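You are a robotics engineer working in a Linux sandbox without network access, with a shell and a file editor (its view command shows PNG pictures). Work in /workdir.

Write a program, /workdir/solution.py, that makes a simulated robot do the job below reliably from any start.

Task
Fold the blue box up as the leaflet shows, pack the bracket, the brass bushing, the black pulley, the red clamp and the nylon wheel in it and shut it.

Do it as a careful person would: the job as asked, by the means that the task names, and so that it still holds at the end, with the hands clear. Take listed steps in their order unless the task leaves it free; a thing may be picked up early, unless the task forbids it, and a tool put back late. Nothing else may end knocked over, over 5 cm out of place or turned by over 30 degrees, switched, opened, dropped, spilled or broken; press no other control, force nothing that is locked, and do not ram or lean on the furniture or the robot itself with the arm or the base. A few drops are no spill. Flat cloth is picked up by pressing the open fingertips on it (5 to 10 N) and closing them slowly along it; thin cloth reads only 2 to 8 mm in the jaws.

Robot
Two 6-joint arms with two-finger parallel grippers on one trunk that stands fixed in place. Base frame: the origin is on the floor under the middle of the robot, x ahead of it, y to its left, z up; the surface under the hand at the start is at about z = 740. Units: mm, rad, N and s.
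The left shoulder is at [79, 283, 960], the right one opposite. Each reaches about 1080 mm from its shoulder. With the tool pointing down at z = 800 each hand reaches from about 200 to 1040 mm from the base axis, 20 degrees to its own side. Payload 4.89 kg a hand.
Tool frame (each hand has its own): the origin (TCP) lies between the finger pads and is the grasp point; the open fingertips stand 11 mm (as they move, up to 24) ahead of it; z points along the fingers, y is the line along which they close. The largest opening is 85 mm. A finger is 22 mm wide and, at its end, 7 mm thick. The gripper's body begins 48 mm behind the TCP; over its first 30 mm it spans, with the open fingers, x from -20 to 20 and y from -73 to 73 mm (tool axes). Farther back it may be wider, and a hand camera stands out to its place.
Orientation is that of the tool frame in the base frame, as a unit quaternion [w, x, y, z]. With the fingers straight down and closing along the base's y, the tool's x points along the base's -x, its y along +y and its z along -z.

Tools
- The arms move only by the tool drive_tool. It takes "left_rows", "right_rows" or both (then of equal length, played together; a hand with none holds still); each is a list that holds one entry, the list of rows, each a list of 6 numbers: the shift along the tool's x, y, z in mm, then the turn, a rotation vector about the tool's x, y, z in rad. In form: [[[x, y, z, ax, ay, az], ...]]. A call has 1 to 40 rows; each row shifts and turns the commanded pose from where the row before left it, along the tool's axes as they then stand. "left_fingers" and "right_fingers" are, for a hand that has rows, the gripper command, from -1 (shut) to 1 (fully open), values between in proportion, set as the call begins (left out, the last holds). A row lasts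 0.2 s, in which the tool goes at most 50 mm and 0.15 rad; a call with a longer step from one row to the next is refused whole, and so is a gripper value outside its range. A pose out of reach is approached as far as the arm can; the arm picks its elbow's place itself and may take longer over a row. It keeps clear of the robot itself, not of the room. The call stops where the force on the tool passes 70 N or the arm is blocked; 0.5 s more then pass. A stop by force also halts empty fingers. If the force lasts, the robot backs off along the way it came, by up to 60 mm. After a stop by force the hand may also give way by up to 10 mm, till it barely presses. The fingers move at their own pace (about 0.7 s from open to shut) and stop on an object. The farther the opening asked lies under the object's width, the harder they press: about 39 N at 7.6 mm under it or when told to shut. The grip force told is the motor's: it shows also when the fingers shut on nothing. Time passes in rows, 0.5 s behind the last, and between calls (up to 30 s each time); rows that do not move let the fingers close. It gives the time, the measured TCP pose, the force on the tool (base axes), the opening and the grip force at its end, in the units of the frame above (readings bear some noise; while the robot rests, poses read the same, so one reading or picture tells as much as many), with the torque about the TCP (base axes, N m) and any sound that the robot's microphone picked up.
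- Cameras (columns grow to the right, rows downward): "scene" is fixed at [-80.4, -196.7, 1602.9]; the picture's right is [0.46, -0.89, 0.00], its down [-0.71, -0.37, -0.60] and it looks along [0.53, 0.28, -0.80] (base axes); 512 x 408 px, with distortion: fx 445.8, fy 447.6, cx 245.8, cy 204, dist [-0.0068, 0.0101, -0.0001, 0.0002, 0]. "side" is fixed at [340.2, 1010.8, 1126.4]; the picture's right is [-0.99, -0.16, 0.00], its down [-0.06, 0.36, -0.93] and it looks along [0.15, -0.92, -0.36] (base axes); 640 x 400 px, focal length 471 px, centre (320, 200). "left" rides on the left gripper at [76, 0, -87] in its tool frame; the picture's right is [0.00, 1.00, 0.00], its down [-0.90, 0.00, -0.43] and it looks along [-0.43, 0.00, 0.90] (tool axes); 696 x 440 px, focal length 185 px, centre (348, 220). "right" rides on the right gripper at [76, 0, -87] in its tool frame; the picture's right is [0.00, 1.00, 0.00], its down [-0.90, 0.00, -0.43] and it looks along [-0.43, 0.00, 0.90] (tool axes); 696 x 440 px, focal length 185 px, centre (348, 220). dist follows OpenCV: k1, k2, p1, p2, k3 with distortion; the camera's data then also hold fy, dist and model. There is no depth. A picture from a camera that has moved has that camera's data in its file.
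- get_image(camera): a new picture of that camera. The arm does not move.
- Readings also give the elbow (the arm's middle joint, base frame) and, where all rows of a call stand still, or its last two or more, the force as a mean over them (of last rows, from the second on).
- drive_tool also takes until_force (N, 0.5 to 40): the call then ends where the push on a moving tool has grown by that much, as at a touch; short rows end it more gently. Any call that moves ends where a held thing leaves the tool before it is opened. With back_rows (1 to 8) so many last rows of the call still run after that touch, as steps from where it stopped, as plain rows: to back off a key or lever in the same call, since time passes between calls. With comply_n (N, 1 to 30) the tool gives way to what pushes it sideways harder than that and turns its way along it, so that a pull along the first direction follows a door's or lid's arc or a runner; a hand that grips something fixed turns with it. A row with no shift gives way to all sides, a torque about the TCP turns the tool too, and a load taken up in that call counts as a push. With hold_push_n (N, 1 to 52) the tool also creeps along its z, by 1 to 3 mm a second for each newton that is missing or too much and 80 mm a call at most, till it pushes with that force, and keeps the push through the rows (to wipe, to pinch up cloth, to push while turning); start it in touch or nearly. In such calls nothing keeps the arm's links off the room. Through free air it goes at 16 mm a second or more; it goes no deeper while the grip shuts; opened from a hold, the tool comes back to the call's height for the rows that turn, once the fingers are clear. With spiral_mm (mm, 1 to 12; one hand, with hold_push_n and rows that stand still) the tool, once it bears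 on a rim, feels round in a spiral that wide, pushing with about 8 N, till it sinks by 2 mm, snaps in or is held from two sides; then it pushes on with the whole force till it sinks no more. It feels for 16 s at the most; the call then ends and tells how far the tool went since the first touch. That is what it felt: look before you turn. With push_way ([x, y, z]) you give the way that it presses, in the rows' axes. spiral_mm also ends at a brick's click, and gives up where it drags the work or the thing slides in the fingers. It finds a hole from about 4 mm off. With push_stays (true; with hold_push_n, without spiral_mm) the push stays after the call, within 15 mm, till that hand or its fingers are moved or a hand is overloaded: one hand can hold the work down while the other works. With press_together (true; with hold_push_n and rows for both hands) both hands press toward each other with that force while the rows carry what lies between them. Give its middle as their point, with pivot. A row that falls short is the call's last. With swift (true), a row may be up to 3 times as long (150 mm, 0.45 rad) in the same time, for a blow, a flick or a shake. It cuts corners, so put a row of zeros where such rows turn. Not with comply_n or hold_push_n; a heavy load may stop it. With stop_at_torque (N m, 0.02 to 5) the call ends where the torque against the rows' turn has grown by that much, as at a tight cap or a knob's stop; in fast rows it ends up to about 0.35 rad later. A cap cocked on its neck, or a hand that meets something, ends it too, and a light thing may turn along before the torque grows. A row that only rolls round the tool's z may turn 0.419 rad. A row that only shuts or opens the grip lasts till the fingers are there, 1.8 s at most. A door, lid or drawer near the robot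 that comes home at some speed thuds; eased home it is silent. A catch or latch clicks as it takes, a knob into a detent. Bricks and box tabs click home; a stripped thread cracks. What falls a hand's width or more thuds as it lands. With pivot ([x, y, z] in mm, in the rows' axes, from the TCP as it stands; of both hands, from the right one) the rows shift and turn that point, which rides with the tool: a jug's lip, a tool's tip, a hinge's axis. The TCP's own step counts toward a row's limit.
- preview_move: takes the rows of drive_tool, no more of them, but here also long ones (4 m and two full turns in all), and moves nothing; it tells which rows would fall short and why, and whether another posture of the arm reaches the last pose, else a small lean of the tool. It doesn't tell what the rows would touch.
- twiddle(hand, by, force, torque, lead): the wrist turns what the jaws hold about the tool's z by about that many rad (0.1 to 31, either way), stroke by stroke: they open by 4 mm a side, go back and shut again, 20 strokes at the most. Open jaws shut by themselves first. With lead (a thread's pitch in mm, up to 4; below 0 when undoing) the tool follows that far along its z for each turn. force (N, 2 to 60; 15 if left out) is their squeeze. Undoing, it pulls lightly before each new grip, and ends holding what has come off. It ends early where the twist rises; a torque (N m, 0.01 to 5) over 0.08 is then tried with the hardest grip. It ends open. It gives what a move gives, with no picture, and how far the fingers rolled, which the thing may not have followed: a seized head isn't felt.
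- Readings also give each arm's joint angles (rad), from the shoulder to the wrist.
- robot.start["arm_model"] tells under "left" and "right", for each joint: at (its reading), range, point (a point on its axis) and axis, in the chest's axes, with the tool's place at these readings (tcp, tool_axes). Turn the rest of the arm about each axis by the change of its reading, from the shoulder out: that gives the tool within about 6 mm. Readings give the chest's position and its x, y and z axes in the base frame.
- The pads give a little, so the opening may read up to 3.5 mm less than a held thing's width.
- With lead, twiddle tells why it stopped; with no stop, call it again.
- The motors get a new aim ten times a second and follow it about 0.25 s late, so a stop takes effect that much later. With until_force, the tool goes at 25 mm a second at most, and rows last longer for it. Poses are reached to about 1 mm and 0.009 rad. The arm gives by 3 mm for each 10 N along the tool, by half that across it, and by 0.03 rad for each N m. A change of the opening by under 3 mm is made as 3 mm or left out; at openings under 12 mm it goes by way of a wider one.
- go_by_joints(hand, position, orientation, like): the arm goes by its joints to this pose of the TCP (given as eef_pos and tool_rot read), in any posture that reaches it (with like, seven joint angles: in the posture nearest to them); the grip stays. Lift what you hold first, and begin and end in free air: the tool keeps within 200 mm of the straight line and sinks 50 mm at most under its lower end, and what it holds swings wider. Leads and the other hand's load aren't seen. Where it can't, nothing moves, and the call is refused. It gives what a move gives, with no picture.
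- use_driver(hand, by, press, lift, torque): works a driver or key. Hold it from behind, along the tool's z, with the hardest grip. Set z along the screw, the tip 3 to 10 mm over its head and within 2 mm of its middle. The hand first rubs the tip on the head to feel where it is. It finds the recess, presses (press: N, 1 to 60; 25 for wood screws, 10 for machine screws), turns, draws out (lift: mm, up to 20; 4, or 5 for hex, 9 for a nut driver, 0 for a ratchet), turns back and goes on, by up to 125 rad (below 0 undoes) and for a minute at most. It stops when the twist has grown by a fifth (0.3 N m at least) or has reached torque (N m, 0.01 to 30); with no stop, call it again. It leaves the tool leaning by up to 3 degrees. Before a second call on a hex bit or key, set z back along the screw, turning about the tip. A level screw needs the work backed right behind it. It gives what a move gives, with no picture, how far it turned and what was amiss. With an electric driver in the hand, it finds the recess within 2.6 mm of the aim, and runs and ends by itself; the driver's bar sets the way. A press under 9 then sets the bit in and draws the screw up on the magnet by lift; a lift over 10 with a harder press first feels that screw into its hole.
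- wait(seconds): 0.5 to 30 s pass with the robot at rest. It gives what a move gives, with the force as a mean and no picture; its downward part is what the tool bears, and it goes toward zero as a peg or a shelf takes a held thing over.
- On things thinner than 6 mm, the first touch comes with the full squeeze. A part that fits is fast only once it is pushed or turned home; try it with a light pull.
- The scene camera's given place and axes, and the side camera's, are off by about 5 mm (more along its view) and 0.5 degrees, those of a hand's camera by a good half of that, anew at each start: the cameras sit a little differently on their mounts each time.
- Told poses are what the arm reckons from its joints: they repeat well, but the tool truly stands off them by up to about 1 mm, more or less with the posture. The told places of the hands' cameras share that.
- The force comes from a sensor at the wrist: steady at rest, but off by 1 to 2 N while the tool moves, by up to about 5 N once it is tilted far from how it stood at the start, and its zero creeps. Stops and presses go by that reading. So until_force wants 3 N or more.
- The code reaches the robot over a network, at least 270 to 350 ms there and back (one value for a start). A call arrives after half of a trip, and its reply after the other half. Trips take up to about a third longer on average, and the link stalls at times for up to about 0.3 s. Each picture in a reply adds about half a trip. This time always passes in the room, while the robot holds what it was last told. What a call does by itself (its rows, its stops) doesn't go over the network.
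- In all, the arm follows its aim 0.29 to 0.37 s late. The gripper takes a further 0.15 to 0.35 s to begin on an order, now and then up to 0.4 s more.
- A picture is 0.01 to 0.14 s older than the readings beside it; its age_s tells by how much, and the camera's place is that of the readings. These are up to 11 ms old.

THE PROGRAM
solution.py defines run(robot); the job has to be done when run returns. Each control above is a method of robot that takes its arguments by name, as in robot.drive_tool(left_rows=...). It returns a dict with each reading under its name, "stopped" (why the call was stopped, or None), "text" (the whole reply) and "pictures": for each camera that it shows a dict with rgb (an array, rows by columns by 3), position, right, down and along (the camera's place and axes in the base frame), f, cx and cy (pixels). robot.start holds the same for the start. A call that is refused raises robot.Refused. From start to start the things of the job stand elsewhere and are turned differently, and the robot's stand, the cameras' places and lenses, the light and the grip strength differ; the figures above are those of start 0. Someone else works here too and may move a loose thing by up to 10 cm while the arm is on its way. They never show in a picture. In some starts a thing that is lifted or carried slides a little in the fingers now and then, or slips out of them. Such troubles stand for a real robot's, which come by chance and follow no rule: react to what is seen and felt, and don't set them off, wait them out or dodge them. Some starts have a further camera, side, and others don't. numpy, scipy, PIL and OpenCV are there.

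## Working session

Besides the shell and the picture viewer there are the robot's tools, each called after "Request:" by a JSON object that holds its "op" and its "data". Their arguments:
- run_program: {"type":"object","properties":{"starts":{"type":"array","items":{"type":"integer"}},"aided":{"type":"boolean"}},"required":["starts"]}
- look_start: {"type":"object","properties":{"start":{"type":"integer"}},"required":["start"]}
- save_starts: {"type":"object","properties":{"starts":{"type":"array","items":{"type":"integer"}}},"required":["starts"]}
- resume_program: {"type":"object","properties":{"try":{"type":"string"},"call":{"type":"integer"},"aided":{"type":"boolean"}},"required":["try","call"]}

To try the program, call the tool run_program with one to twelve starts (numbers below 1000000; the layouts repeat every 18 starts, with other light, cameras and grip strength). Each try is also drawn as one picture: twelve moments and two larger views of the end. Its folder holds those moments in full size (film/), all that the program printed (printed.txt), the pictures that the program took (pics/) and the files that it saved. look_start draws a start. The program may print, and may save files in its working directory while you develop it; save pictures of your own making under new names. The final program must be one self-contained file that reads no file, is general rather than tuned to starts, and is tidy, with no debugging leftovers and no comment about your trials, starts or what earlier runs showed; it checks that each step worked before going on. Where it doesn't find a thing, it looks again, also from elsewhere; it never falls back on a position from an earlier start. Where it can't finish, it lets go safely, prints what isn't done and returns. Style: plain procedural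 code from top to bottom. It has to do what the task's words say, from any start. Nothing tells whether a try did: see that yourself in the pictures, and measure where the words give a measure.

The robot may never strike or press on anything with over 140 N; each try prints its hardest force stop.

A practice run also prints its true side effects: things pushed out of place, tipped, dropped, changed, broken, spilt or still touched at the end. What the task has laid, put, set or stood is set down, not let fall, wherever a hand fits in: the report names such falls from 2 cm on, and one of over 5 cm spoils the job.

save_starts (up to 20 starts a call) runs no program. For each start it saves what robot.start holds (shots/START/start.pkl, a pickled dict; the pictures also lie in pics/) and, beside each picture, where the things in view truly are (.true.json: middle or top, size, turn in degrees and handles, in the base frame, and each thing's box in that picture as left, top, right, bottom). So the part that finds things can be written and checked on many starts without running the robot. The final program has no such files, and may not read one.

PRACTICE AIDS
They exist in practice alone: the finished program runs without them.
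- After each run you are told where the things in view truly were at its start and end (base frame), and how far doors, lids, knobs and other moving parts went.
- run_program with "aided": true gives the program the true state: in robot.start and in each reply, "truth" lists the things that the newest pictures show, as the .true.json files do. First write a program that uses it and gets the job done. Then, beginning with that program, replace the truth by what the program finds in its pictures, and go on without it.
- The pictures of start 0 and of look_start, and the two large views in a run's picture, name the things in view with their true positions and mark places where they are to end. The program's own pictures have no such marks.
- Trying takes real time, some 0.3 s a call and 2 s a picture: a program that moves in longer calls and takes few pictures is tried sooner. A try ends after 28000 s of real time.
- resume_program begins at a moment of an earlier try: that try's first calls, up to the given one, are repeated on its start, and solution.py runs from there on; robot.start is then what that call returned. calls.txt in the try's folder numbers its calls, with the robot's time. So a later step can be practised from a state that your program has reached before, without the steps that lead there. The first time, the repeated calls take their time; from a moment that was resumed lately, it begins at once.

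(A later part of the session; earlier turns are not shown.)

```bash
cd /workdir && cat src/c_see.py
```

```text
# ---------------------------------------------------------------- pictures
def make_view(hand, picture):
    """A hand camera's picture, with a mask for each colour. Colours are taken relative to the table's wood."""
    rgb = picture['rgb'].astype(np.float32)
    red, green, blue = cv2.split(np.log(cv2.GaussianBlur(rgb, (0, 0), 0.8) + 8))
    warmth = np.maximum(red - blue, 0) * ((red - green < 0.4) & (red > 4))
    warm = warmth >= 0.6 * np.percentile(warmth, 97)
    redness, coolness, light = (level - np.median(level[warm]) for level in (red - green, blue - green, green))
    grey = (redness < -0.075) & (redness > -0.33) & (coolness > 0.04)
    brass = (coolness < -0.15) & (redness < 0.3)
    glare = (redness < -0.075) & (light > 0.1) & (cv2.dilate(brass.astype(np.uint8), np.ones((7, 7), np.uint8)) > 0)
    masks = {
        'wood': (np.abs(redness) < 0.075) & (np.abs(coolness) < 0.12) & (light > -1),
        'blue': (coolness - redness > 0.85) & (coolness > 0.4),
        'bracket': grey & (coolness > 0.18) & (light > -0.25),
        'brass bushing': brass | glare,
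        'black pulley': grey & (coolness > 0.15) & (light < 0) | (light < -1) & (np.abs(redness + 0.1) < 0.15),
        'red clamp': (redness > 0.22) & (coolness > -0.15),
        'nylon wheel': grey & (light > 0.1),
    }
    centre = np.array([picture['cx'], picture['cy']]) - 0.5
    gripper = np.array([(0, 0.6), (0.3, 0.6), (0.3, 0.1), (0.58, 0.1), (0.8, 0.4), (1.15, 0.45), (2.4, 1.8), (0, 1.8)])
    hidden = draw(red.shape, [centre + picture['f'] * gripper * [sign, 1] for sign in (-1, 1)])
    return SimpleNamespace(
        hand=hand, position=np.array(picture['position']), focal=picture['f'], centre=centre,
        axes=np.array([picture['right'], picture['down'], picture['along']]).T,
        masks=masks, open=hidden == 0, blueness=rgb[..., 2] - 0.55 * rgb[..., 0],
        box_gain=(1.25 * masks['blue'] - 0.75 * masks['wood'] - 0.25).astype(np.float32))


def camera(view, trim=None):
    """Place, axes and focal length of a view's camera, corrected for how it sits on its mount."""
    trim = job.trim[view.hand] if trim is None else trim
    return view.position + view.axes @ trim[:3], view.axes @ turn(trim[3:6], 1), view.focal * (1 + trim[6] / 100)


def project(view, points, trim=None):
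    position, axes, focal = camera(view, trim)
    local = (points - position) @ axes
    return view.centre + focal * local[..., :2] / np.maximum(local[..., 2:], 1)


def sample(image, pixels):
    pixels = np.clip(pixels, -9, 9999).astype(np.float32)
    return cv2.remap(image.astype(np.float32), pixels[..., 0], pixels[..., 1], cv2.INTER_LINEAR)


def draw(shape, outlines):
    mask = np.zeros(shape, np.uint8)
    for outline in outlines:
        cv2.fillPoly(mask, [np.round(np.clip(outline, -5000, 5000) * 16).astype(np.int32)], 1, shift=4)
    return mask


def gain_within(gain, outlines):
    """The sum of an image over the outlines. Drawing adds half a pixel all round, which is taken off again."""
    mask = draw(gain.shape, outlines)
    return float((gain * (mask + cv2.erode(mask, np.ones((3, 3), np.uint8)))).sum()) / 2


# ---------------------------------------------------------------- finding the box
def box_outlines(view, pose, folds):
    faces = panel_faces(folds, base_to_box(pose, camera(view)[0]))
    return faces, [project(view, box_to_base(pose, face)) for face in faces.values()]


def box_score(views, pose, folds):
    return sum(gain_within(view.box_gain, box_outlines(view, pose, folds)[1]) for view in views)


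def box_edges(view, pose, reach):
    """Points on the box's rim, each with its outward way in the picture and the pixel where blue really ends."""
    faces, outlines = box_outlines(view, pose, job.folds)
    loose, points, ahead = set(), [], []
    for name, face in faces.items():
        if job.folds.get(name, 0) > 0 and name not in job.locked or PANELS[name][0] in loose:
            loose.add(name)
        else:
            for start, end in zip(face, np.roll(face, -1, 0)):
                length = np.linalg.norm(end - start)
                for along in np.arange(4, length - 3, 6):
                    points.append(start + (end - start) * along / length)
                    ahead.append(start + (end - start) * (along + 1) / length)
    points = np.array(points)
    pixels = project(view, box_to_base(pose, points))
    tangent = project(view, box_to_base(pose, ahead)) - pixels
    normal = tangent[:, ::-1] * [-1, 1] / (np.linalg.norm(tangent, axis=1, keepdims=True) + 1e-9)
    steps = np.arange(-reach - 5, reach + 5.1, 0.5)
    lines = pixels[:, None] + normal[:, None] * steps[:, None]
    covered, wood, blue, level = (sample(image, lines) for image in (
        draw(view.open.shape, outlines), view.masks['wood'], view.masks['blue'], view.blueness))
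    rim = (covered[:, (steps >= 2) & (steps <= 6)].max(1) < 0.5) & (covered[:, steps == -3][:, 0] > 0.5)
    inner, outer = level[:, 4:-16], level[:, 16:-4]
    excess = [level[:, 10 + k:level.shape[1] - 10 + k] - (inner + outer) / 2 for k in (0, 1)]
    crossing = (excess[0] > 0) & (excess[1] <= 0) & (inner > outer + 12)
    crossing &= (blue[:, 4:-16] > 0.5) & (wood[:, 20:] > 0.5)
    offset = np.where(crossing, steps[10:-10] + 0.5 * excess[0] / np.maximum(excess[0] - excess[1], 1e-6), 99)
    offset = offset[np.arange(len(offset)), np.abs(offset).argmin(1)]
    found = rim & (offset < 99)
    return points[found], normal[found], (pixels + normal * offset[:, None])[found]


def fit_box(views, pose, calibrate=False):
    """Refine the box's pose on its rim, and on request the cameras' mounts and the table's height with it.

    Returns the pose and how many rim points agree with it."""
    hands = sorted({view.hand for view in views}) if calibrate else []
    height = 1.5 if calibrate and not job.felt else 1e-3
    spread = np.array([40, 40, height, 10, 0.4] + [3, 3, 4, 0.4, 0.4, 0.4, 1.5] * len(hands))
    prior = np.concatenate([pose, [-0.2], np.zeros(7 * len(hands))])
    values = np.concatenate([prior[:5]] + [job.trim[hand] for hand in hands])

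    def misses(values, edges):
        trims = {hand: values[5 + 7 * k:12 + 7 * k] for k, hand in enumerate(hands)}
        return values[4] + np.concatenate([
            ((project(view, box_to_base(values[:4], points), trims.get(view.hand)) - seen) * normal).sum(1)
            for view, (points, normal, seen) in zip(views, edges)])

    for reach in (14, 9, 5, 3, 3):
        edges = [box_edges(view, values[:4], reach) for view in views]
        for _ in range(3):
            miss = misses(values, edges)
            slope = np.stack([(misses(values + step, edges) - miss) / 0.01 for step in 0.01 * np.eye(len(values))], 1)
            weight = 1 / (1 + (miss / (reach / 5)) ** 2)
            values -= np.linalg.solve(slope.T @ (slope * weight[:, None]) + np.diag(spread ** -2),
                                      slope.T @ (weight * miss) + (values - prior) / spread ** 2)
        job.trim.update({hand: values[5 + 7 * k:12 + 7 * k].copy() for k, hand in enumerate(hands)})
    return values[:4], int((np.abs(misses(values, edges)) < 1).sum())


def fold_angle(views, name, angles):
    """The angle of a crease that fits the pictures best."""
    scores = [box_score(views, job.pose, {**job.folds, name: angle}) for angle in angles]
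    return float(angles[int(np.argmax(scores))])


# ---------------------------------------------------------------- the table from above
CELL = 4
GRID = np.stack(np.meshgrid(np.arange(100, 1300, CELL), np.arange(-800, 900, CELL), indexing='ij'), -1).astype(float)


def cells(points):
    """Where points of the base frame lie in a map, as columns and rows."""
    return ((np.asarray(points)[..., :2] - GRID[0, 0]) / CELL)[..., ::-1]


def read_map(image, points):
    where = cells(points)
    column, row = np.clip(np.round(where.reshape(-1, 2)).astype(int), 0, np.array(image.shape[::-1]) - 1).T
    return image[row, column].reshape(where.shape[:-1])


def distance_to(mask):
    return distance_transform_edt(~mask) * CELL if mask.any() else np.full(mask.shape, 999.0)


def colour_map(views, colour, height):
    """For each cell at that height, the share of the views that show this colour there."""
    points = np.dstack([GRID, np.full(GRID.shape[:2], height)])
    hits, seen = 0, 0.2
    for view in views:
        pixels = project(view, points)
        steep = np.linalg.norm(GRID - view.position[:2], axis=2) < 2.2 * (view.position[2] - height)
        hits += sample(view.masks[colour] & view.open, pixels) * steep
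        seen += sample(view.open, pixels) * steep
    return hits / seen


def find_blank(views, height):
    """The flat blank's pose: the largest blue patch on the table, tried either way round."""
    _, labels, stats, _ = cv2.connectedComponentsWithStats((colour_map(views, 'blue', height) > 0.6).astype(np.uint8))
    if len(stats) < 2:
        raise Trouble('no blue blank in view')
    patch = GRID[labels == 1 + stats[1:, cv2.CC_STAT_AREA].argmax()]
    way = np.linalg.eigh(np.cov(patch.T))[1][:, 1]
    guesses = [[*(patch.mean(0) - 67 * end), height, np.degrees(np.arctan2(-end[0], end[1]))] for end in (way, -way)]
    fits = [climb(lambda pose: box_score(views, pose, {}), guess, [8, 8, 0, 2], 2) for guess in guesses]
    return max(fits, key=lambda fit: fit[1])[0]


def map_table(views):
    """Map how far each cell lies inside the table's edge, and how far from bulky things such as the leaflet."""
    wood = colour_map(views, 'wood', job.pose[2]) > 0.45
    wood = distance_to(distance_to(~wood) > 8) <= 8
    faces = panel_faces(job.folds, 500 * UP).values()
    box = distance_to(draw(wood.shape, [cells(box_to_base(job.pose, face)) for face in faces]) > 0) <= 6
    labels = cv2.connectedComponents((wood | box).astype(np.uint8), connectivity=4)[1]
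    corners = np.argwhere(wood & (labels == read_map(labels, job.pose)))[:, ::-1].astype(np.int32)
    if len(corners) < 1000:
        raise Trouble('no table in view')
    table = draw(wood.shape, [cv2.convexHull(corners)[:, 0]]) > 0
    job.inside = distance_to(~table) - distance_to(table) - CELL / 2 * np.where(table, 1, -1)
    other = table & ~wood & ~box
    job.room = distance_to(other & (distance_to(distance_to(~other) > 36) < 66))


# ---------------------------------------------------------------- finding the parts
def fit_part(views, name, guess):
    """A part's place (x, y, yaw) by its outline, and how much more of its colour shows inside that than round it."""
    def outlines(view, place, grown):
        solids = part_solids(name, place, grown)
        return [cv2.convexHull(project(view, solid).astype(np.float32))[:, 0] for solid in solids]

    patches = []
    for view in views:
        middle = project(view, np.array([*guess[:2], job.pose[2] + 10]))
        if sample(view.open, middle[None, None])[0, 0] > 0.5:
            left, top = np.maximum(middle.astype(int) - 70, 0)
            own, wood, blue, seen = (mask[top:top + 140, left:left + 140] for mask in (
                view.masks[name], view.masks['wood'], view.masks['blue'], view.open))
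            gain = np.where(own, 1, np.where(wood | blue, -1, 0.2)) * seen
            patches.append((view, np.array([left, top]), gain, own & seen, seen))

    def total(place, layer, grown=0):
        return sum(gain_within(patch[layer], [outline - patch[1] for outline in outlines(patch[0], place, grown)])
                   for patch in patches)

    yaws = [0] if PARTS[name].round else [0, 60, 120]
    fits = [climb(lambda place: total(place, 2), [*guess[:2], yaw], [4, 4, 16 * (len(yaws) > 1)], 4) for yaw in yaws]
    place = max(fits, key=lambda fit: fit[1])[0]
    (own, area), (wider_own, wider_area) = ([total(place, layer, grown) for layer in (3, 4)] for grown in (0, 14))
    return place, own / max(area, 1) - (wider_own - own) / max(wider_area - area, 1)


def find_part(views, name, region):
    """The place of a part within a region of the map, or None."""
    share = colour_map(views, name, job.pose[2] + 15).astype(np.float32)
    peaks = cv2.GaussianBlur(share, (0, 0), 9 / CELL) - 2 * cv2.GaussianBlur(share, (0, 0), 45 / CELL)
    peaks = peaks * region
    for other, place in job.places.items():
        if other != name:
            peaks[np.linalg.norm(GRID - place[:2], axis=2) < 20] = 0
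    best, least = None, 0.5
    for _ in range(3):
        if peaks.max() < 0.12:
            break
        guess = GRID[np.unravel_index(peaks.argmax(), peaks.shape)]
        place, match = fit_part(views, name, guess)
        if match > least and read_map(job.inside, place) > 0:
            best, least = place, match
        peaks[np.linalg.norm(GRID - guess, axis=2) < 30] = 0
    return best
```

```bash
cd /workdir && cat src/d_move.py src/e_room.py
```

```text
# ---------------------------------------------------------------- moving the arms
# A tool pose is a pair: the TCP's position and the tool's axes, both in the base frame.
DOWN = np.diag([-1.0, 1.0, -1.0])
OTHER = {'left': 'right', 'right': 'left'}
OUTWARD = {'left': 1, 'right': -1}
TCP, CAMERA, SHUT_TIP = (0, 0, 0), (76, 0, -87), (0, 0, 24)
FULL_OPENING = 85
WRIST_BEHIND = 242
NEAREST, FARTHEST = 300, 905  # of a wrist from its arm's base axis
BODY_FRONT = 175


def tip_ahead(opening):
    """How far the fingertips stand ahead of the TCP."""
    return 24 - 53.8 * (0.996 - np.cos(np.arcsin(opening / 114.3 - 0.087)))


def at(point, axes, tip=SHUT_TIP):
    """The tool pose that puts a point of the tool at a point of the box frame, with axes given in that frame."""
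    axes = rz(job.pose[3]) @ axes
    return box_to_base(job.pose, point) - axes @ tip, axes


def over(place, height, axes, tip=SHUT_TIP):
    """The tool pose that puts a point of the tool so high over a place on the table, with axes in the base frame."""
    return np.array([place[0], place[1], job.pose[2] + height]) - axes @ tip, axes


def reading(hand):
    w, x, y, z = job.reply[hand + '_tool_rot']
    return np.array(job.reply[hand + '_eef_pos'], float), Rotation.from_quat([x, y, z, w]).as_matrix()


def wrist_place(hand, pose):
    """The wrist's distance from the arm's base axis, and the tool's yaw at which the last joint is centred."""
    x, y = (pose[0] - WRIST_BEHIND * pose[1][:, 2])[:2] - job.base[hand]
    radius = np.hypot(x, y)
    return radius, np.degrees(np.arctan2(y, x) + OUTWARD[hand] * np.arcsin(min(1, 134 / radius)))


def lean_and_yaw(hand, pose):
    """A tool's axes as a lean (rotation vector, degrees) and a yaw that keeps within the last joint's range."""
    axis = np.cross(-UP, pose[1][:, 2])
    lean = axis / (np.linalg.norm(axis) + 1e-12) * np.degrees(np.arctan2(np.linalg.norm(axis), -pose[1][2, 2]))
    upright = turn(lean, -1) @ pose[1] @ DOWN
    middle = wrist_place(hand, pose)[1]
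    return np.array([*lean, middle + wrap(np.degrees(np.arctan2(upright[1, 0], upright[0, 0])) - middle)])


def glide(hand, start, end, step):
    """Poses from one pose to another, a row apart."""
    first, last = lean_and_yaw(hand, start), lean_and_yaw(hand, end)
    angle = np.linalg.norm((last - first)[:3]) + abs(last[3] - first[3])
    count = int(max(np.linalg.norm(end[0] - start[0]) / step, angle / 8.4) + 0.999) or 1
    return [(position, turn(angles[:3], 1) @ rz(angles[3]) @ DOWN) for position, angles in zip(
        np.linspace(start[0], end[0], count + 1)[1:], np.linspace(first, last, count + 1)[1:])]


def drive(**arguments):
    try:
        job.reply = job.robot.drive_tool(**arguments)
    except job.robot.Refused as refusal:
        raise Trouble(f'a move was refused: {refusal}')
    job.clicks += str(job.reply.get('heard')).count('click')


def play(paths, **options):
    """Drive the hands through their poses. Returns whether a guarded move ended at a touch."""
    for first in range(0, max(map(len, paths.values())), 40):
        rows = {}
        for hand, path in paths.items():
            poses = [job.aim[hand]] + path[first:first + 40]
            rows[hand + '_rows'] = [[
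                [*map(float, axes.T @ (ahead - here)), *map(float, Rotation.from_matrix(axes.T @ turned).as_rotvec())]
                for (here, axes), (ahead, turned) in zip(poses, poses[1:])]]
        drive(**rows, **options)
        job.aim.update({hand: path[first:first + 40][-1] for hand, path in paths.items()})
        if job.reply['stopped'] or any(np.linalg.norm(reading(hand)[0] - job.aim[hand][0]) > 25 for hand in paths):
            job.aim.update({hand: reading(hand) for hand in paths})
            if 'until_force' in options and job.reply['stopped']:
                return True
            raise Trouble(job.reply['stopped'] or 'a pose was out of reach')
    return False


def move(hand, *poses, step=45, opening=None, rest=1, **options):
    path = [job.aim[hand]]
    for pose in poses:
        path += glide(hand, path[-1], pose, step)
    if opening is not None:
        options[hand + '_fingers'] = 2 * min(opening, FULL_OPENING) / FULL_OPENING - 1
    return play({hand: path[1:] + path[-1:] * rest}, **options)


def travel(hand, *poses, **options):
    """A move that ends in free air, where the readings show whether the commanded pose has drifted."""
    move(hand, *poses, **options)
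    (position, axes), (aim, aimed) = reading(hand), job.aim[hand]
    job.aim[hand] = (position if np.linalg.norm(position - aim) > 1.5 else aim,
                     axes if Rotation.from_matrix(axes.T @ aimed).magnitude() > 0.009 else aimed)


def descend(hand, pose):
    """The last stretch down to something, slowly and guarded."""
    if move(hand, pose, step=5, until_force=7):
        raise Trouble('something lies in the way of the fingers')


def press(hand, force, way=-UP, stays=False):
    """Press along a way of the base frame till the force is there. With stays, it lasts until the hand is moved."""
    position, axes = job.aim[hand]
    for _ in range(3):
        drive(**{hand + '_rows': [[[0.0] * 6] * 7]}, hold_push_n=force, push_way=[*map(float, axes.T @ way)],
              **({'push_stays': True} if stays else {}))
        felt = max(0, -way @ job.reply[hand + '_wrist_force'])
        job.aim[hand] = position + way * ((reading(hand)[0] - position) @ way + 0.3 * felt), axes
        if job.reply['stopped']:
            raise Trouble(job.reply['stopped'])
        if felt > 0.8 * force:
            return


def height_of(hand, tip):
    position, axes = reading(hand)
    return (position + axes @ tip)[2] - job.pose[2]


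def rise(hand, height, step=45):
    """Draw back along the fingers until their tips are at least so high over the table."""
    position, axes = job.aim[hand]
    if height_of(hand, SHUT_TIP) < height - 3:
        way = axes[:, 2] / axes[2, 2] if axes[2, 2] < -0.7 else UP
        travel(hand, (position + way * (height - height_of(hand, SHUT_TIP)), axes), step=step)


def park(*hands):
    """Take hands up and out to their own sides."""
    for hand in hands:
        aside = np.array([480, 500 * OUTWARD[hand], 1080.0])
        if np.linalg.norm(job.aim[hand][0] - aside) > 10:
            rise(hand, 160)
            travel(hand, (aside, DOWN))


def look(hand, *poses):
    if poses:
        travel(hand, *poses, opening=FULL_OPENING, rest=2)
    return make_view(hand, job.robot.get_image(camera=hand)['pictures'][hand])


# ---------------------------------------------------------------- looking round
# Where a camera looks straight down from (x, y, z, yaw): a first round, and one for what that didn't show.
VIEWPOINTS = (
    {'left': [(520, 330, 1150, 60), (640, 200, 1150, 0), (560, 100, 1150, -90)],
     'right': [(520, -100, 1150, -60), (620, -100, 1150, 0), (560, 60, 1150, 90)]},
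    {'left': [(480, 180, 1130, -40), (720, 160, 1200, 30)],
     'right': [(700, -250, 1150, -30), (680, -150, 1170, 60), (460, -220, 1100, 20)]},
)


def look_round(viewpoints):
    views = []
    for hand, points in viewpoints.items():
        park(OTHER[hand], hand)
        for *position, yaw in points:
            axes = rz(yaw) @ ry(25) @ DOWN
            views.append(look(hand, (position - axes @ CAMERA, axes)))
    park('right')
    return views


def locate_box(views, step=8):
    pose = climb(lambda pose: box_score(views, pose, job.folds), job.pose, [step, step, 0, step / 4], 3)[0]
    pose, agreeing = fit_box(views, pose)
    if agreeing < 25:
        raise Trouble('the box is not where it was')
    job.pose = pose


def measure(views, creases, step=8):
    """Locate the box anew and measure the named creases, first roughly and then finely."""
    for offsets in [np.arange(-180, 181, 6)] * 2 + [np.arange(-9, 10)]:
        for name in creases:
            angles = np.clip(job.folds.get(name, 0) + offsets, -60 * name.endswith(('back wall', 'ear')), 100)
            job.folds[name] = fold_angle(views, name, np.unique(angles))
        locate_box(views, step)


def beyond_walls(points):
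    """How far points on the table lie outside the walls of the tray; less than zero inside."""
    return np.abs((points - job.pose[:2]) @ rz(job.pose[3])[:2, :2]).max(-1) - 88


def slot_of(name):
    """The place of a part in the box."""
    return np.array([*box_to_base(job.pose, (*PARTS[name].slot, 0))[:2], job.pose[3]])


def find_missing(views, region):
    """Look within a region of the map for the parts whose places are not known."""
    for name in PARTS:
        place = None if name in job.places else find_part(views, name, region)
        if place is not None:
            job.places[name] = place


def survey():
    """Find the box and every part; the first time also the table, and how the cameras sit on their mounts.

    The first round passes over a place that a close look has just shown to be vacant."""
    reach = np.min([np.linalg.norm(GRID - base, axis=2) for base in job.base.values()], axis=0)
    for hand in OTHER:
        rise(hand, 290)
    for viewpoints in VIEWPOINTS:
        views = look_round(viewpoints)
        if job.room is None:
            job.pose, agreeing = fit_box(views, find_blank(views, TABLE_HEIGHT), calibrate=True)
            if agreeing < 200:
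                continue
            map_table(views)
        measure(views, ['back wall'] * bool(job.locked), step=24)
        if viewpoints is VIEWPOINTS[0]:
            job.places = {name: slot_of(name) for name in job.packed}
        region = (job.inside > 6) & (job.room > 8) & (reach < FARTHEST + 110)
        while job.vacant:
            region &= np.linalg.norm(GRID - job.vacant.pop(), axis=2) > 25
        if job.locked:
            find_missing([look('right', at((76, 0, 240), DOWN, TCP))], region & (beyond_walls(GRID) < 60))
        find_missing(views, region)
        if len(job.places) == len(PARTS):
            return
    raise Trouble('not found: ' + ', '.join(name for name in PARTS if name not in job.places))


def inspect(hand, y, *creases):
    """Look at the box from above, locate it anew and measure the named creases."""
    rise(hand, 130)
    park(OTHER[hand])
    measure([look(hand, at((56, y, 215 + 40 * sin(max(job.folds.get('back wall', 0), 0))), DOWN, TCP))], creases)


def calibrate():
    """Look at the flat blank from several heights and sides, to learn exactly how each camera sits on its mount."""
    views = []
    for hand, y in (('left', 130), ('right', -20)):
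        park(OTHER[hand])
        side = OUTWARD[hand]
        views += [look(hand, at((x, y, z), axes, TCP)) for x, z, axes in (
            (56, 215, DOWN), (30, 90, rz(-80 * side) @ DOWN), (20, 150, rz(60 * side) @ ry(25) @ DOWN),
            (30, 90, DOWN))]
    job.pose = fit_box(views, job.pose, calibrate=True)[0]


# ---------------------------------------------------------------- taking and setting down parts
def clearance(points, name):
    """How far points on the table lie from the other parts."""
    radii = {other: part.length / (2 if part.round else 1.75) for other, part in PARTS.items() if other != name}
    return np.min([np.linalg.norm(points - job.places[other][:2], axis=-1) - radii[other] for other in radii], axis=0)


def span(name, place, yaw):
    """How broad a part is between fingers that close at this yaw."""
    part = PARTS[name]
    return part.length if part.round or abs(sin(yaw - place[2])) > 0.1 else part.width


def best_grip(hand, name, place, leans=(0,), turnable=False, spare=0):
    """The yaw and lean that keep the hand clearest as it takes a part here, in reach with so much to spare, or None."""
    grips = []
    for yaw in place[2] + np.arange(-180, 180, 10 if PARTS[name].round or turnable else 90):
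        half = (PARTS[name].length if turnable else span(name, place, yaw)) / 2 + 16
        fingers, knuckles, sight, links, lens = (place[:2] + np.array(points) @ rz(yaw)[:2, :2].T for points in (
            [(x, y) for x in (-11, 0, 11) for y in (-half, half)],
            [(x, y) for x in (-13, 13) for y in (-half - 14, half + 14)], [(-40, 0)],
            [(0, y) for y in (-73, -55, 55, 73)], [(-100, 0), (45, 0)]))
        walls = beyond_walls(np.vstack([knuckles, sight])) * np.sign(beyond_walls(place[:2])) - 8 if job.locked else [8]
        merit = (4 * min(clearance(fingers, name).min(), read_map(job.room, fingers).min(), *walls, 8)
                 + min(read_map(job.room, links).min(), 25) + min(read_map(job.room, lens).min(), 25)
                 - abs(wrap(yaw - job.pose[3])) / 20 - half)
        for lean in leans:
            radius, middle = wrist_place(hand, over(place, 0, rz(yaw) @ ry(lean) @ DOWN))
            margins = radius - NEAREST, FARTHEST - radius, 160 - abs(wrap(yaw - middle)), links[:, 0].min() - BODY_FRONT
            if min(margins) > spare:
                grips.append((merit - 3 * abs(lean), yaw, lean))
    return max(grips)[1:] if grips else None


def holding(name, place, height, grip):
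    """The tool pose that holds a part with its foot so high over a place."""
    yaw, lean = grip
    tip = (0, 0, tip_ahead(PARTS[name].width))
    return over(place, height + 5 + 11 * abs(sin(lean)), rz(yaw) @ ry(lean) @ DOWN, tip)


def way_round(hand, start, end):
    """A point to go by, so that the way from one place to another keeps clear of bulky things and in reach."""
    points = np.vstack([(start[:2] + end[:2]) / 2, GRID[::8, ::8].reshape(-1, 2)])
    share = np.linspace(0, 1, 12)[:, None, None]
    ways = np.concatenate([place[:2] + (points - place[:2]) * share for place in (start, end)])
    radius = np.linalg.norm(ways - job.base[hand], axis=2)
    tight = np.maximum(np.maximum(100 - read_map(job.room, ways), NEAREST + 10 - radius), 0).mean(0)
    length = np.linalg.norm(points - start[:2], axis=1) + np.linalg.norm(points - end[:2], axis=1)
    return points[np.argmin(length * (1 + tight / 8))]


def take(hand, name, leans=(0,)):
    """Look at a part from close by, grip it and lift it a little. Returns the grip's yaw and lean."""
    park(OTHER[hand])
    rise(hand, 160)
    shift = np.inf
    for _ in range(4):
        place = job.places[name]
        grip = best_grip(hand, name, place, leans)
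        if grip is None:
            raise Trouble(f'the {name} is out of reach')
        if shift < 8:
            break
        rise(hand, 100)
        detour = way_round(hand, job.aim[hand][0], place)
        view = look(hand, holding(name, detour, 130, (grip[0], 0)), holding(name, place, 130, grip),
                    holding(name, place, 55, grip))
        for other in [name] + [other for other in PARTS if other not in job.packed and other != name]:
            near = np.linalg.norm(GRID - job.places[other][:2], axis=2) < (130 if other == name else 30)
            seen = find_part([view], other, near & (job.inside > 0) & (job.room > 8))
            if seen is not None:
                job.places[other] = seen
            elif other == name:
                job.vacant.append(place[:2])
                raise Trouble(f'the {name} is not where it was')
        shift = np.linalg.norm(job.places[name][:2] - place[:2])
    travel(hand, holding(name, place, 55, grip), holding(name, place, 25, grip),
           opening=span(name, place, grip[0]) + 18, rest=2)
    descend(hand, holding(name, place, 0, grip))
    move(hand, opening=0, rest=4)
    job.held = hand, name
    travel(hand, holding(name, place, 28, grip), step=15)
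    check_grip()
    return grip


def check_grip():
    hand, name = job.held
    if job.reply[hand + '_grip_width'] < 12:
        job.held = None
        raise Trouble(f'the {name} is not in the fingers')


def set_down():
    """Lower the held part until it stands, let go and rise."""
    hand, name = job.held
    position, axes = job.aim[hand]
    if job.reply[hand + '_grip_width'] >= 12:
        move(hand, (position - UP * (height_of(hand, SHUT_TIP) + 2), axes), step=4, until_force=4)
    job.held = None
    move(hand, opening=job.reply[hand + '_grip_width'] + 12, rest=4)
    rise(hand, 100)


def put_aside(name, spots):
    """Carry a part to the nearest of the spots on the map that has room for it."""
    leans = (0, 12, -12, 24, -24)
    hand = 'right' if best_grip('right', name, job.places[name], leans) else 'left'
    grip = take(hand, name, leans)
    start = job.places[name]
    crowded = np.maximum(50 - clearance(GRID, name), 0) + np.maximum(100 - job.room, 0) + np.maximum(50 - job.inside, 0)
    cost = np.linalg.norm(GRID - start[:2], axis=2) + 12 * crowded
    reach = FARTHEST - 20 + WRIST_BEHIND * abs(sin(grip[1]))
    cost[~spots | (np.linalg.norm(GRID - job.base[hand], axis=2) > reach)] = np.inf
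    spot = GRID[np.unravel_index(cost.argmin(), cost.shape)]
    turned = best_grip(hand, name, np.array([*spot, 0]), grip[1:], turnable=True)
    if turned is None or np.isinf(cost.min()):
        raise Trouble(f'no place to put the {name}')
    travel(hand, holding(name, way_round(hand, start, spot), 28, grip), holding(name, spot, 28, turned), step=30)
    check_grip()
    set_down()
    job.places[name] = np.array([*spot, start[2] + turned[0] - grip[0]])


# ---------------------------------------------------------------- making room
# In the box frame: where fingers must find the table, the rim of what blank and fingers sweep, where the wrists go.
TOUCHED = [(x * side, y) for side in (-1, 1) for x, y in ((152, -48), (152, 48), (140, 200), (140, 266),
                                                          (48, -204), (48, 353))]
SWEPT = np.array([(x * side, y) for side in (-1, 1) for x, y in (
    (52, -222), (90, -195), (142, -145), (160, -100), (170, -50), (170, 0), (170, 50), (160, 120), (158, 195),
    (160, 270), (130, 310), (75, 345), (52, 372))[::side]], float)
WRISTS = {'left': [(-157, 0), (157, 0), (-145, 233), (145, 233), (0, 359), (86, 390), (86, -100), (0, 200)],
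          'right': [(0, -209), (125, -120), (-125, -120), (45, 125), (56, 40), (0, -300)]}


def choose_place():
    """The pose for the blank that leaves the widest margins to table edge, obstacles and the arms' limits."""
    middles = np.stack(np.meshgrid(np.arange(340, 760, 4), np.arange(-160, 300, 8)), -1).reshape(-1, 1, 2)
    parts = np.array([place[:2] for place in job.places.values()])
    choices = []
    for yaw in range(-48, 49, 3):
        axes = rz(yaw)[:2, :2]
        margins = [read_map(job.inside, middles + TOUCHED @ axes.T), read_map(job.room, middles + SWEPT @ axes.T) - 4]
        for hand, points in WRISTS.items():
            radius = np.linalg.norm(middles + points @ axes.T - job.base[hand], axis=2)
            margins += [radius - NEAREST, FARTHEST - 25 - radius]
        x, y = np.moveaxis((parts - middles) @ axes, 2, 0)
        cost = np.maximum(22 - np.hstack(margins).min(1), 0) ** 2 + 20 * ((np.abs(x) < 200) & (y > -255)).sum(1)
        cost += np.linalg.norm(middles[:, 0] - job.pose[:2], axis=1) / 10 + (abs(yaw) + abs(yaw - job.pose[3])) / 2
        choices.append((cost.min(), *middles[cost.argmin(), 0], job.pose[2], yaw))
    return np.array(min(choices)[1:])


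def slide_path():
    """Poses of the box from where it is to its place, first away from any obstacle or edge that it would graze."""
    rim = np.vstack([face for face in panel_faces({}, 500 * UP).values()])
    rim = np.vstack([rim, (rim + np.roll(rim, 1, 0)) / 2])
    goal = np.array([*job.goal[:2], job.pose[2], job.pose[3] + wrap(job.goal[3] - job.pose[3])])
    count = int(max(np.linalg.norm((goal - job.pose)[:2]) / 9, abs(goal[3] - job.pose[3]) / 1.5)) + 2
    paths = []
    for x, y in np.ndindex(6, 3):
        first, lead = np.array([*box_to_base(job.pose, (-16 * x, -16 * y, 0)), job.pose[3]]), 2 * max(x, y)
        path = np.vstack([np.linspace(job.pose, first, lead + 1)[:-1], np.linspace(first, goal, count)])
        swept = np.vstack([box_to_base(pose, rim) for pose in path[lead + 1:]])
        room, inside = (read_map(image, swept).min() for image in (job.room, job.inside))
        paths.append((min(room, 16) + np.clip(inside, -6, 6) / 3 - (x + y) / 6, path))
    return max(paths, key=lambda choice: choice[0])[1]


def slide_box():
    """Press on both ends of the blank with the shut fingers and slide it towards its place.

    The fingers creep over the card as they go, so they have to shift and turn farther than the card does."""
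    park('left', 'right')
    front = -40 if job.folds.get('front wall') else -115
    for hand, y, axes, tip in (('left', 260, ry(20) @ DOWN, (-11, 0, 24)), ('right', front, DOWN, SHUT_TIP)):
        x = max((0, 40, -40),
                key=lambda x: min(read_map(job.inside, box_to_base(job.pose, (x, y, 0))), 50) - abs(x) / 9)
        travel(hand, at((x, y, 150), axes, tip), at((x, y, 33), axes, tip), opening=0)
        descend(hand, at((x, y, 12), axes, tip))
        press(hand, 10)
    job.pose[2] += height_of('right', SHUT_TIP) - CARD
    job.felt = True
    middle, paths = (0, (260 + front) / 2, 0), {hand: [] for hand in OTHER}
    pivot, poses = box_to_base(job.pose, middle), slide_path()
    for pose in poses:
        shift, angle = (box_to_base(pose, middle) - pivot) / 0.73, (pose[3] - job.pose[3]) / 0.66
        for hand, (position, axes) in job.aim.items():
            paths[hand].append((pivot + shift + rz(angle) @ (position - pivot), rz(angle) @ axes))
        if np.linalg.norm(shift) + 4 * abs(angle) > 220:
            break
    play(paths, until_force=25)
    job.pose = poses[np.argmin([np.linalg.norm(position - job.aim['left'][0]) for position, _ in paths['left']])]
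    rise('left', 40)
    rise('right', 40)
    park('right')
    locate_box([look('left', at((56, 100, 260), DOWN, TCP))], step=24)


def off_place():
    return np.linalg.norm((job.pose - job.goal)[:2]) + 4 * abs(wrap(job.pose[3] - job.goal[3]))


def make_room():
    """Put aside the parts that are in the way or out of the packing hand's reach, and slide the box to its place."""
    if job.goal is None:
        job.goal = choose_place()
    flat = not job.folds.get('back wall')
    rim = np.c_[SWEPT, np.zeros(len(SWEPT))]
    zone = distance_to(draw(job.room.shape, [cells(box_to_base(pose, rim)) for pose in slide_path()]) > 0)
    behind = (GRID - job.goal[:2]) @ rz(job.goal[3])[:2, 1]
    reach = np.linalg.norm(GRID - job.base['right'], axis=2)
    spots = (zone > 50) & (behind < -15) & (job.inside > 25) & (job.room > 50)
    spots &= (reach > NEAREST + 40) & (reach < FARTHEST - 40) & (GRID[..., 0] > BODY_FRONT + 80)
    for name in sorted(set(PARTS) - job.packed, key=lambda name: (not PARTS[name].round, name)):
        place = job.places[name]
        in_way = read_map(zone, place) < PARTS[name].length / 2 + 8 or read_map(behind, place) > 0
        if flat and in_way or best_grip('right', name, place, spare=6) is None:
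            put_aside(name, spots)
    if flat and (off_place() > 25 or not job.felt):
        for _ in range(6):
            slide_box()
            if off_place() < 10:
                return
        if off_place() > 25:
            raise Trouble('the box does not slide to its place')
```

```bash
cd /workdir && cat src/f_fold.py
```

```text
# ---------------------------------------------------------------- folding
def hold(hand, x, y, force, lean=30, height=CARD):
    """Hold the box down with shut fingers, the hand leaning out to its own side.

    A raised lid is brought down to the table for this; the tray then rocks up, and the back wall keeps its crease."""
    side = OUTWARD[hand]
    axes, tip = rx(-lean * side) @ rz(-90 * side) @ DOWN, (11, 0, 24)
    slope = max(job.folds.get('back wall', 0), 0) * (y > BACK_EDGE[1])

    def spot(above, angle):
        return at(BACK_EDGE + rx(angle) @ ((x, y, height) - BACK_EDGE) + UP * above, axes, tip)

    park(OTHER[hand])
    rise(hand, 160)
    travel(hand, spot(157, slope), spot(25 + slope / 3, slope), opening=0)
    if slope:
        move(hand, *(spot(0, angle) for angle in np.arange(slope + 8, 4, -2.5)))
    descend(hand, spot(3, 0))
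    press(hand, force, stays=True)
    if abs(height_of(hand, tip) - height) > 6:
        raise Trouble('the holding hand missed the box')


def across(name, middle, opening, camera_outside=True):
    """Poses for working a crease with the side faces of both fingers, by their distance from it and their height."""
    _, crease, way, _ = PANELS[name]
    hinge, way = np.array([crease[0], crease[1] or middle, 0]), np.array([*way, 0])
    axes = rz(np.degrees(np.arctan2(way[1], way[0])) + 180 * camera_outside) @ DOWN
    tip = (-11 if camera_outside else 11, 0, tip_ahead(opening))

    def spot(distance, height, lean=0):
        return at(hinge + way * distance + UP * height, turn(np.cross(UP, way), lean) @ axes, tip)

    return spot


def find_table(hand, spot, distance, opening):
    """Set the fingertips on the table beside the card. Returns their height there."""
    travel(hand, spot(distance, 160), spot(distance, 30), opening=opening)
    descend(hand, spot(distance, 3))
    press(hand, 5)
    height = height_of(hand, (0, 0, tip_ahead(opening)))
    if not -2.5 < height < 2:
        raise Trouble('the fingers did not find the table beside the card')
    return height - 0.1


def lift_edge(hand, spot, length, opening):
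    """Raise a flat panel by pushing on its edge: once to start the crease, then again from below."""
    table = find_table(hand, spot, length + 5, opening)
    move(hand, *(spot(length + gap, table) for gap in (1, -1.5, -4, -6, -7.5, -9, -9)),
         *(spot(length * cos(angle) - 9, table + length * sin(angle)) for angle in (6.5, 13, 19.5, 26)), rest=0)
    move(hand, spot(length + 3, table + length * sin(26)), spot(length + 3, table + 4),
         *(spot(length + gap, table + 1) for gap in (2, 2, -2.5, -6)),
         *(spot((length - 6) * cos(angle), min(table + 1 + length * (sin(angle) - sin(7)), length - 12))
           for angle in range(15, 66, 8)), rest=0)


# For each panel that is bent over the blank: where the right hand holds and how it leans, the panel's length, the
# working fingers' opening and radius, how far and how long the panel is bent, and the least angle it has to keep.
CREASES = {
    'left side': ((48, -15), 30, 49, 85, 38, 159, 12, 85),
    'right side': ((-55, -35), 30, 49, 85, 38, 158, 12, 85),
    'left wing': ((45, 190), 15, 41.5, 60, 31, 163, 6, 89),
    'right wing': ((-30, 172), 21, 41.5, 60, 31, 163, 6, 89),
    'flap': ((0, 180), 15, 44, 85, 33, 125, 0, 55),
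}


def crease(name):
    """Bend a panel well past upright, so that it springs back to where it is needed."""
    place, lean, length, opening, radius, bend, seconds, least = CREASES[name]
    of_lid, outward = PANELS[name][0] == 'lid', 10 * ('wing' in name)
    spot = across(name, 234 * of_lid, opening, camera_outside=not name.startswith('right'))
    for _ in range(3):
        if job.folds.get(name, 0) >= least:
            return
        hold('right', *place, 40, lean)
        if job.folds.get(name, 0) < 40:
            lift_edge('left', spot, length, opening)
        else:
            bend = min(bend + (least + 4 - job.folds[name]) * 1.5, 170)
            travel('left', spot(length, 160), spot(length, 25), opening=opening)
        move('left', *(spot(radius * cos(angle) + 1.4 * sin(angle), radius * sin(angle) + 1.4 * (1 - cos(angle)),
                            min(outward, (angle - 80) / 4)) for angle in [*np.arange(80, bend, 10), bend]), rest=2)
        if seconds:
            job.robot.wait(seconds=seconds)
        travel('left', spot(-10, radius - 1, outward), spot(25, radius - 1), spot(25, 80), step=20)
        rise('left', 160 + 60 * of_lid)
        if of_lid:
            rise('right', 110, step=5)
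        inspect('left', 60 + 60 * of_lid, *['back wall'] * of_lid, name)
        job.folds[name] = min(job.folds[name], 90)
    if job.folds[name] < least:
        raise Trouble(f'the {name} does not stay up')


def swing_ear(hand, name, axes):
    """Sweep an ear round the corner of its side wall with the shut fingers, and stand that wall up again.

    The fingers begin low and far out on the ear: a wall that is pushed over jams the ear's tip on the card."""
    x, y = np.sign(PANELS[name][3][0])

    def behind(angle, above=0):
        radius, height = (np.interp(angle, (30, 120), ends) for ends in ((52, 36), (10, 15)))
        along, ahead = np.array([-x * sin(angle), y * cos(angle), 0]), np.array([-x * cos(angle), -y * sin(angle), 0])
        thickness = 1.4 + 11 * abs(ahead @ axes[:, 0]) + 6.5 * abs(ahead @ axes[:, 1])
        return at((x * 91.5, y * 83.5, height + above) + radius * along - ahead * thickness, axes)

    def beside(gap, height):
        return at((x * (99.4 + gap), y * 40, height), axes)

    travel(hand, behind(-60, 120), behind(-60, 55), opening=0)
    descend(hand, behind(-60))
    if move(hand, *map(behind, np.linspace(-60, 153, 22)), until_force=10):
        raise Trouble(f'the {name} is stuck')
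    job.robot.wait(seconds=3)
    travel(hand, *map(behind, (120, 85, 75)), behind(75, 65))
    if not job.locked:
        travel(hand, beside(22, 80), *(beside(gap, 30) for gap in (22, 6, -1.5, -1.5, 8)), beside(10, 80))
    rise(hand, 130)


def fold_ears(end):
    """Turn in both ears at the front or the back."""
    holder, y = ('left', 64) if end == 'front' else ('right', -20)
    hand, ears = OTHER[holder], [f'{side} {end} ear' for side in ('right', 'left')]
    hold(holder, 0, y, 25)
    for name in ears:
        if job.folds.get(name, 0) < 60:
            swing_ear(hand, name, rz(-90 * OUTWARD[hand]) @ DOWN)
    inspect(hand, 0, *ears)
    job.folds.update({name: min(job.folds[name], 85) for name in ears})
    if min(job.folds[name] for name in ears) < 60:
        raise Trouble(f'a {end} ear still sticks out')


def holds_card(hand):
    return 0.3 < job.reply[hand + '_grip_width'] < 13


def pinch(hand, what):
    """Shut the fingers on card, and check that it is between them."""
    move(hand, opening=0, rest=4)
    if not holds_card(hand):
        raise Trouble(f'the {what} is not in the fingers')


def tipped(tilt, point, axes):
    """A tool pose that rides with the tray as it tips forward on its front edge, or back on its back edge."""
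    edge = FRONT_EDGE if tilt > 0 else BACK_EDGE
    return at(edge + rx(tilt) @ (point - edge), rx(tilt) @ axes, TCP)


def on_wall(tilt, back=0):
    return tipped(tilt, (0, -83, 40 + back), DOWN)


def roll_front_wall():
    """Raise the front wall, roll the inner wall over the ears and push it home."""
    spot = across('front wall', 0, FULL_OPENING)

    def with_edge(angle):
        # The edge does not slide on the fingers: off its own arc, the wall would buckle at its upper creases.
        radius = np.interp(angle, (12, 45), (98, 101.5))
        return spot(radius * cos(angle), table - 2 + radius * sin(angle))

    def over_ears(angle):
        radius = np.interp(angle, (0, 50), (22, 26))
        return spot(1.4 * cos(angle) - radius * sin(angle), 50.4 + radius * cos(angle) + 1.4 * sin(angle))

    hold('left', 0, 74, 40)
    if job.folds.get('front wall', 0) < 25:
        table = find_table('right', spot, 111.5, FULL_OPENING)
        move('right', *(spot(distance, table) for distance in (107.5, 105, 103, 101, 99.5, 99.5)),
             *(spot(52.5 + 47 * cos(angle), table + 54 * sin(angle)) for angle in np.linspace(7.6, 38, 5)))
        move('right', spot(109.5, 30), spot(109.5, table + 4), spot(108.5, table + 1))
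        move('right', spot(103.5, table + 1), spot(100.5, table + 2), *map(with_edge, range(8, 81, 6)))
        move('right', spot(8, 85), spot(0, 72), step=8)
    else:
        travel('right', spot(75, 160), spot(75, 30), opening=FULL_OPENING)
        move('right', spot(25, 30), spot(3, 40), spot(3, 60), spot(0, 72), step=10)
    job.folds.update({'front wall': 60, 'wall top': 50, 'inner wall': 50})
    move('right', *map(over_ears, (10, 20, 30, 30, 30, *range(35, 91, 5))))
    if move('right', spot(-44, 50), spot(-52, 45), spot(-53, 35), spot(-51, 22), step=5, until_force=25):
        raise Trouble('the inner wall is caught on an ear')
    press('left', 50, stays=True)
    move('right', *(at((0, y, z), rx(-15) @ rz(90) @ DOWN, (11, 0, 11)) for y, z in ((-48, 14), (-58, 9))), step=3)
    for force in (15, 22, 30):
        press('right', force, way=-rz(job.pose[3])[:, 1])
    position, axes = job.aim['right']
    travel('right', *((position + rz(job.pose[3]) @ (0, 28, z), axes) for z in (3, 90)), step=15)
    inspect('right', 0, 'front wall')


def lock_front_wall():
    """Fold the front wall and press its tabs into their slots."""
    if job.folds.get('front wall', 0) < 80:
        roll_front_wall()
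    if job.folds['front wall'] < 80:
        raise Trouble('the front wall does not stay up')
    axes = rz(90) @ DOWN
    for x in (0, -50, 50):
        travel('right', at((x, -83, 110), axes), at((x, -83, 60), axes), opening=0)
        for force in (8, 28):
            press('right', force)
        home = job.clicks >= 2 or height_of('right', SHUT_TIP) < 52.3
        rise('right', 110)
        if home:
            break
        travel('right', on_wall(0, 95), on_wall(0, 50), opening=34)
        descend('right', on_wall(0, -9))
        pinch('right', 'front wall')
        move('right', opening=34, rest=4)
        rise('right', 110)
    else:
        raise Trouble('the tabs are not in their slots')
    job.folds.update({name: 90 for name in ('wall top', 'inner wall', 'left front ear', 'right front ear')})
    inspect('right', 0, 'front wall', 'left side', 'right side')
    if job.folds['front wall'] < 85:
        raise Trouble('the front wall is not locked')
    job.folds['front wall'] = 90
    job.locked = {'front wall', 'wall top', 'inner wall', 'left side', 'right side'}


def level_tray():
    """Where the box has stayed rocked back, take it by the front wall and stand the tray on the table."""
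    tilt = job.folds['back wall']
    if tilt < -4:
        park('left')
        travel('right', on_wall(tilt, 110), on_wall(tilt, 50), opening=40)
        descend('right', on_wall(tilt))
        pinch('right', 'front wall')
        move('right', *map(on_wall, np.linspace(tilt, 0, 14)))
        move('right', opening=34, rest=4)
        inspect('right', 0, 'back wall')
    if job.folds['back wall'] < -4:
        raise Trouble('the tray does not stand on the table')


def raise_back_wall():
    """Tip the tray forward to hand the lid to the other hand, set it back and crease the back wall upright.

    The wall springs half way back, which leaves the box open."""
    def on_flap(tilt, angle, back=0):
        return tipped(tilt, (0, 86.5, 1.4) + rx(angle) @ (0, 218 + back, 0), rx(angle - 90) @ DOWN)

    inspect('right', 0, 'back wall')
    level_tray()
    start = job.folds['back wall']
    if start >= 28:
        return
    tilts = np.linspace(36 - start, 0, 13)
    travel('right', on_wall(0, 110), on_wall(0, 50), opening=34)
    descend('right', on_wall(0))
    try:
        pinch('right', 'front wall')
        move('right', *map(on_wall, tilts[::-1]))
        travel('left', on_flap(tilts[0], start, 85), opening=70)
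        move('left', on_flap(tilts[0], start), step=15)
        pinch('left', 'lid')
        play({'right': [on_wall(tilt) for tilt in tilts], 'left': [on_flap(tilt, 36 - tilt) for tilt in tilts]})
        move('left', *(on_flap(0, angle) for angle in range(40, 91, 5)))
        job.robot.wait(seconds=4)
        move('left', *(on_flap(0, angle) for angle in range(85, 39, -5)))
    finally:
        move('left', opening=70, rest=4)
        position, axes = job.aim['left']
        travel('left', (position - 85 * axes[:, 2], axes))
        move('right', on_wall(0), step=3)
        move('right', opening=34, rest=4)
    inspect('right', 0, 'back wall')
    if job.folds['back wall'] < 28:
        raise Trouble('the back wall does not stay up')


# ---------------------------------------------------------------- packing and shutting
def pack(name):
    """Carry a part low to the box, lift it over the middle of the front wall and stand it in its place."""
    grip = take('right', name)
    start, slot = job.places[name], slot_of(name)
    detour = way_round('right', start, slot)
    if np.linalg.norm(detour - job.pose[:2]) < 190:
        detour = job.pose[:2] + (start[:2] - job.pose[:2]) * min(190 / np.linalg.norm(start[:2] - job.pose[:2]), 1)
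    outside = job.pose[:2] + (detour - job.pose[:2]) * min(190 / np.linalg.norm(detour - job.pose[:2]), 1)
    front = box_to_base(job.pose, (0, -130, 0)) if beyond_walls(start[:2]) > 0 else start
    square = job.pose[3], 0
    travel('right', holding(name, detour, 28, grip), holding(name, outside, 28, grip), holding(name, outside, 64, grip),
           holding(name, front, 64, square), holding(name, slot, 64, square), step=30)
    check_grip()
    travel('right', holding(name, slot, 28, square), step=20)
    set_down()
    for pose in (holding(name, slot, 100, square), at((56, 0, 215), DOWN, TCP)):
        place = find_part([look('right', pose)], name, beyond_walls(GRID) < -13)
        if place is not None:
            job.places[name] = place
            job.packed.add(name)
            return
    raise Trouble(f'the {name} is not seen in the box')


def on_lid(elevation, along, above):
    """A point by its distance along the lid from the top of the upright back wall, and above the lid."""
    return (0, 86.5, 50.9) + rx(-elevation) @ (0, -along, above)


def lower_lid():
    """One hand brings the lid over; the other's open fingers bend the flap in and lead it behind the front wall."""
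    upright, opening = rz(-90) @ DOWN, 70
    leaning, corner = rx(-40) @ upright, (-11, 0, 24)

    def behind_wall(angle):
        return at((0, 88 + 212.5 * cos(angle), 212.5 * sin(angle) - 25), upright, corner)

    def behind_lid(elevation, along=75):
        slide = 22 * (elevation < 40)
        return at(on_lid(elevation, along - slide, 1.4) - slide * leaning[:, 0], leaning, corner)

    def astride(elevation, along, depth=25, back=0):
        # One fingertip lies on the lid, the other in front of the flap, so deep under the lid's plane.
        axes = rx(np.degrees(np.arcsin((depth + CARD / 2) / opening)) - elevation) @ DOWN
        return at(on_lid(elevation, along, -depth) - back * axes[:, 2], axes, (0, -opening / 2, tip_ahead(opening)))

    def backstop(y, z):
        return at((0, y, z), rx(-30) @ upright, corner)

    start = min(job.folds['back wall'], 45) - 5
    hold('right', 0, -83, 15, height=52)
    y, z = 116 + 212.5 * cos(start), 212.5 * sin(start) - 27
    travel('left', at((0, y, 230), upright, corner), at((0, y, z), upright, corner), opening=0)
    move('left', *map(behind_wall, np.arange(90, start - 1, -5)[::-1]))
    move('left', behind_lid(90, 135), behind_lid(90), step=20)
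    move('left', *map(behind_lid, range(85, 47, -5)))
    travel('right', at((0, -120, 90), rx(30) @ rz(90) @ DOWN, (11, 0, 24)))
    travel('right', at((0, -160, 200), rx(-4) @ DOWN, (0, -opening / 2, tip_ahead(opening))), opening=opening)
    move('left', *map(behind_lid, (45, 40, 35, 30, 28)))
    move('right', astride(28, 188, back=60), astride(28, 188), astride(25, 188), step=20)
    move('left', backstop(110, 100), backstop(105, 38), backstop(88, 38), step=20)
    move('right', astride(25, 155), step=5)
    move('right', *(astride(elevation, 155) for elevation in (22, 19, 17, 17, 15, 13.5, 12)), step=5)
    move('right', astride(9.5, 160, 18), astride(7, 168, 12), astride(4, 174, 4), astride(1, 176, -4),
         astride(-1.5, 176, -8), step=3, rest=2, until_force=20)
    rise('right', 110, step=15)
    travel('left', backstop(130, 60))


def lid_angle():
    """Measure the lid's crease from both sides, after giving it time to spring open."""
    park('left')
    rise('right', 230)
    job.robot.wait(seconds=5)
    views = [look('right', at((x, -40, 240), DOWN, TCP)) for x in (-60, 90)]
    job.folds.update({'back wall': 88, 'flap': 88})
    job.folds['lid'] = fold_angle(views, 'lid', np.arange(0, 97, 3))
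    locate_box(views)
    job.folds['lid'] = fold_angle(views, 'lid', np.arange(0, 97, 1))
    return job.folds['lid']


def shut_lid():
    if job.folds.get('lid', 0) < 75:
        inspect('right', 0)
        lower_lid()
    else:
        hold('right', 0, -60, 10, height=52)
    if lid_angle() < 88:
        raise Trouble('the lid stands open')


# ---------------------------------------------------------------- the job
STEPS = [
    ('getting ready', calibrate),
    ('folding the left side', crease, 'left side'),
    ('folding the right side', crease, 'right side'),
    ('turning in the front ears', fold_ears, 'front'),
    ('locking the front wall', lock_front_wall),
    ('turning in the back ears', fold_ears, 'back'),
    ('raising the back wall', raise_back_wall),
    ('folding the left wing', crease, 'left wing'),
    ('folding the right wing', crease, 'right wing'),
    ('folding the flap', crease, 'flap'),
    ('standing the tray on the table', level_tray),
    *((f'packing the {name}', pack, name) for name in PARTS),
    ('shutting the lid', shut_lid),
]


def withdraw():
    """Set down or let go what is held, back the fingers out of the work and take both hands aside."""
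    for _ in range(2):
        try:
            if job.held:
                set_down()
            for hand in ('right', 'left'):
                if holds_card(hand):
                    move(hand, opening=34, rest=4)
                rise(hand, 200)
            park('right', 'left')
            return
        except Trouble as trouble:
            print(f'While withdrawing: {trouble}')


def run(robot):
    job.__dict__.update(
        robot=robot, reply=robot.start, pose=np.array([0.0, 0.0, TABLE_HEIGHT, 0.0]), goal=None, felt=False,
        folds={}, locked=set(), places={}, vacant=[], packed=set(), held=None, clicks=0, room=None, inside=None,
        trim={hand: np.zeros(7) for hand in OTHER},
        base={hand: np.array(robot.start['arm_model'][hand]['point'][0][:2]) for hand in OTHER})
    job.aim = {hand: reading(hand) for hand in OTHER}
    surveyed = False
    for number, (title, step, *arguments) in enumerate(STEPS):
        for _ in range(6):
            try:
                if not surveyed:
                    survey()
                    make_room()
                    surveyed = True
                step(*arguments)
                break
            except Trouble as trouble:
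                print(f'While {title}: {trouble}')
                withdraw()
                surveyed = False
        else:
            print('Not done: ' + ', '.join(left[0] for left in STEPS[number:]))
            return
    withdraw()
    print('The box is folded, packed and shut.')
```

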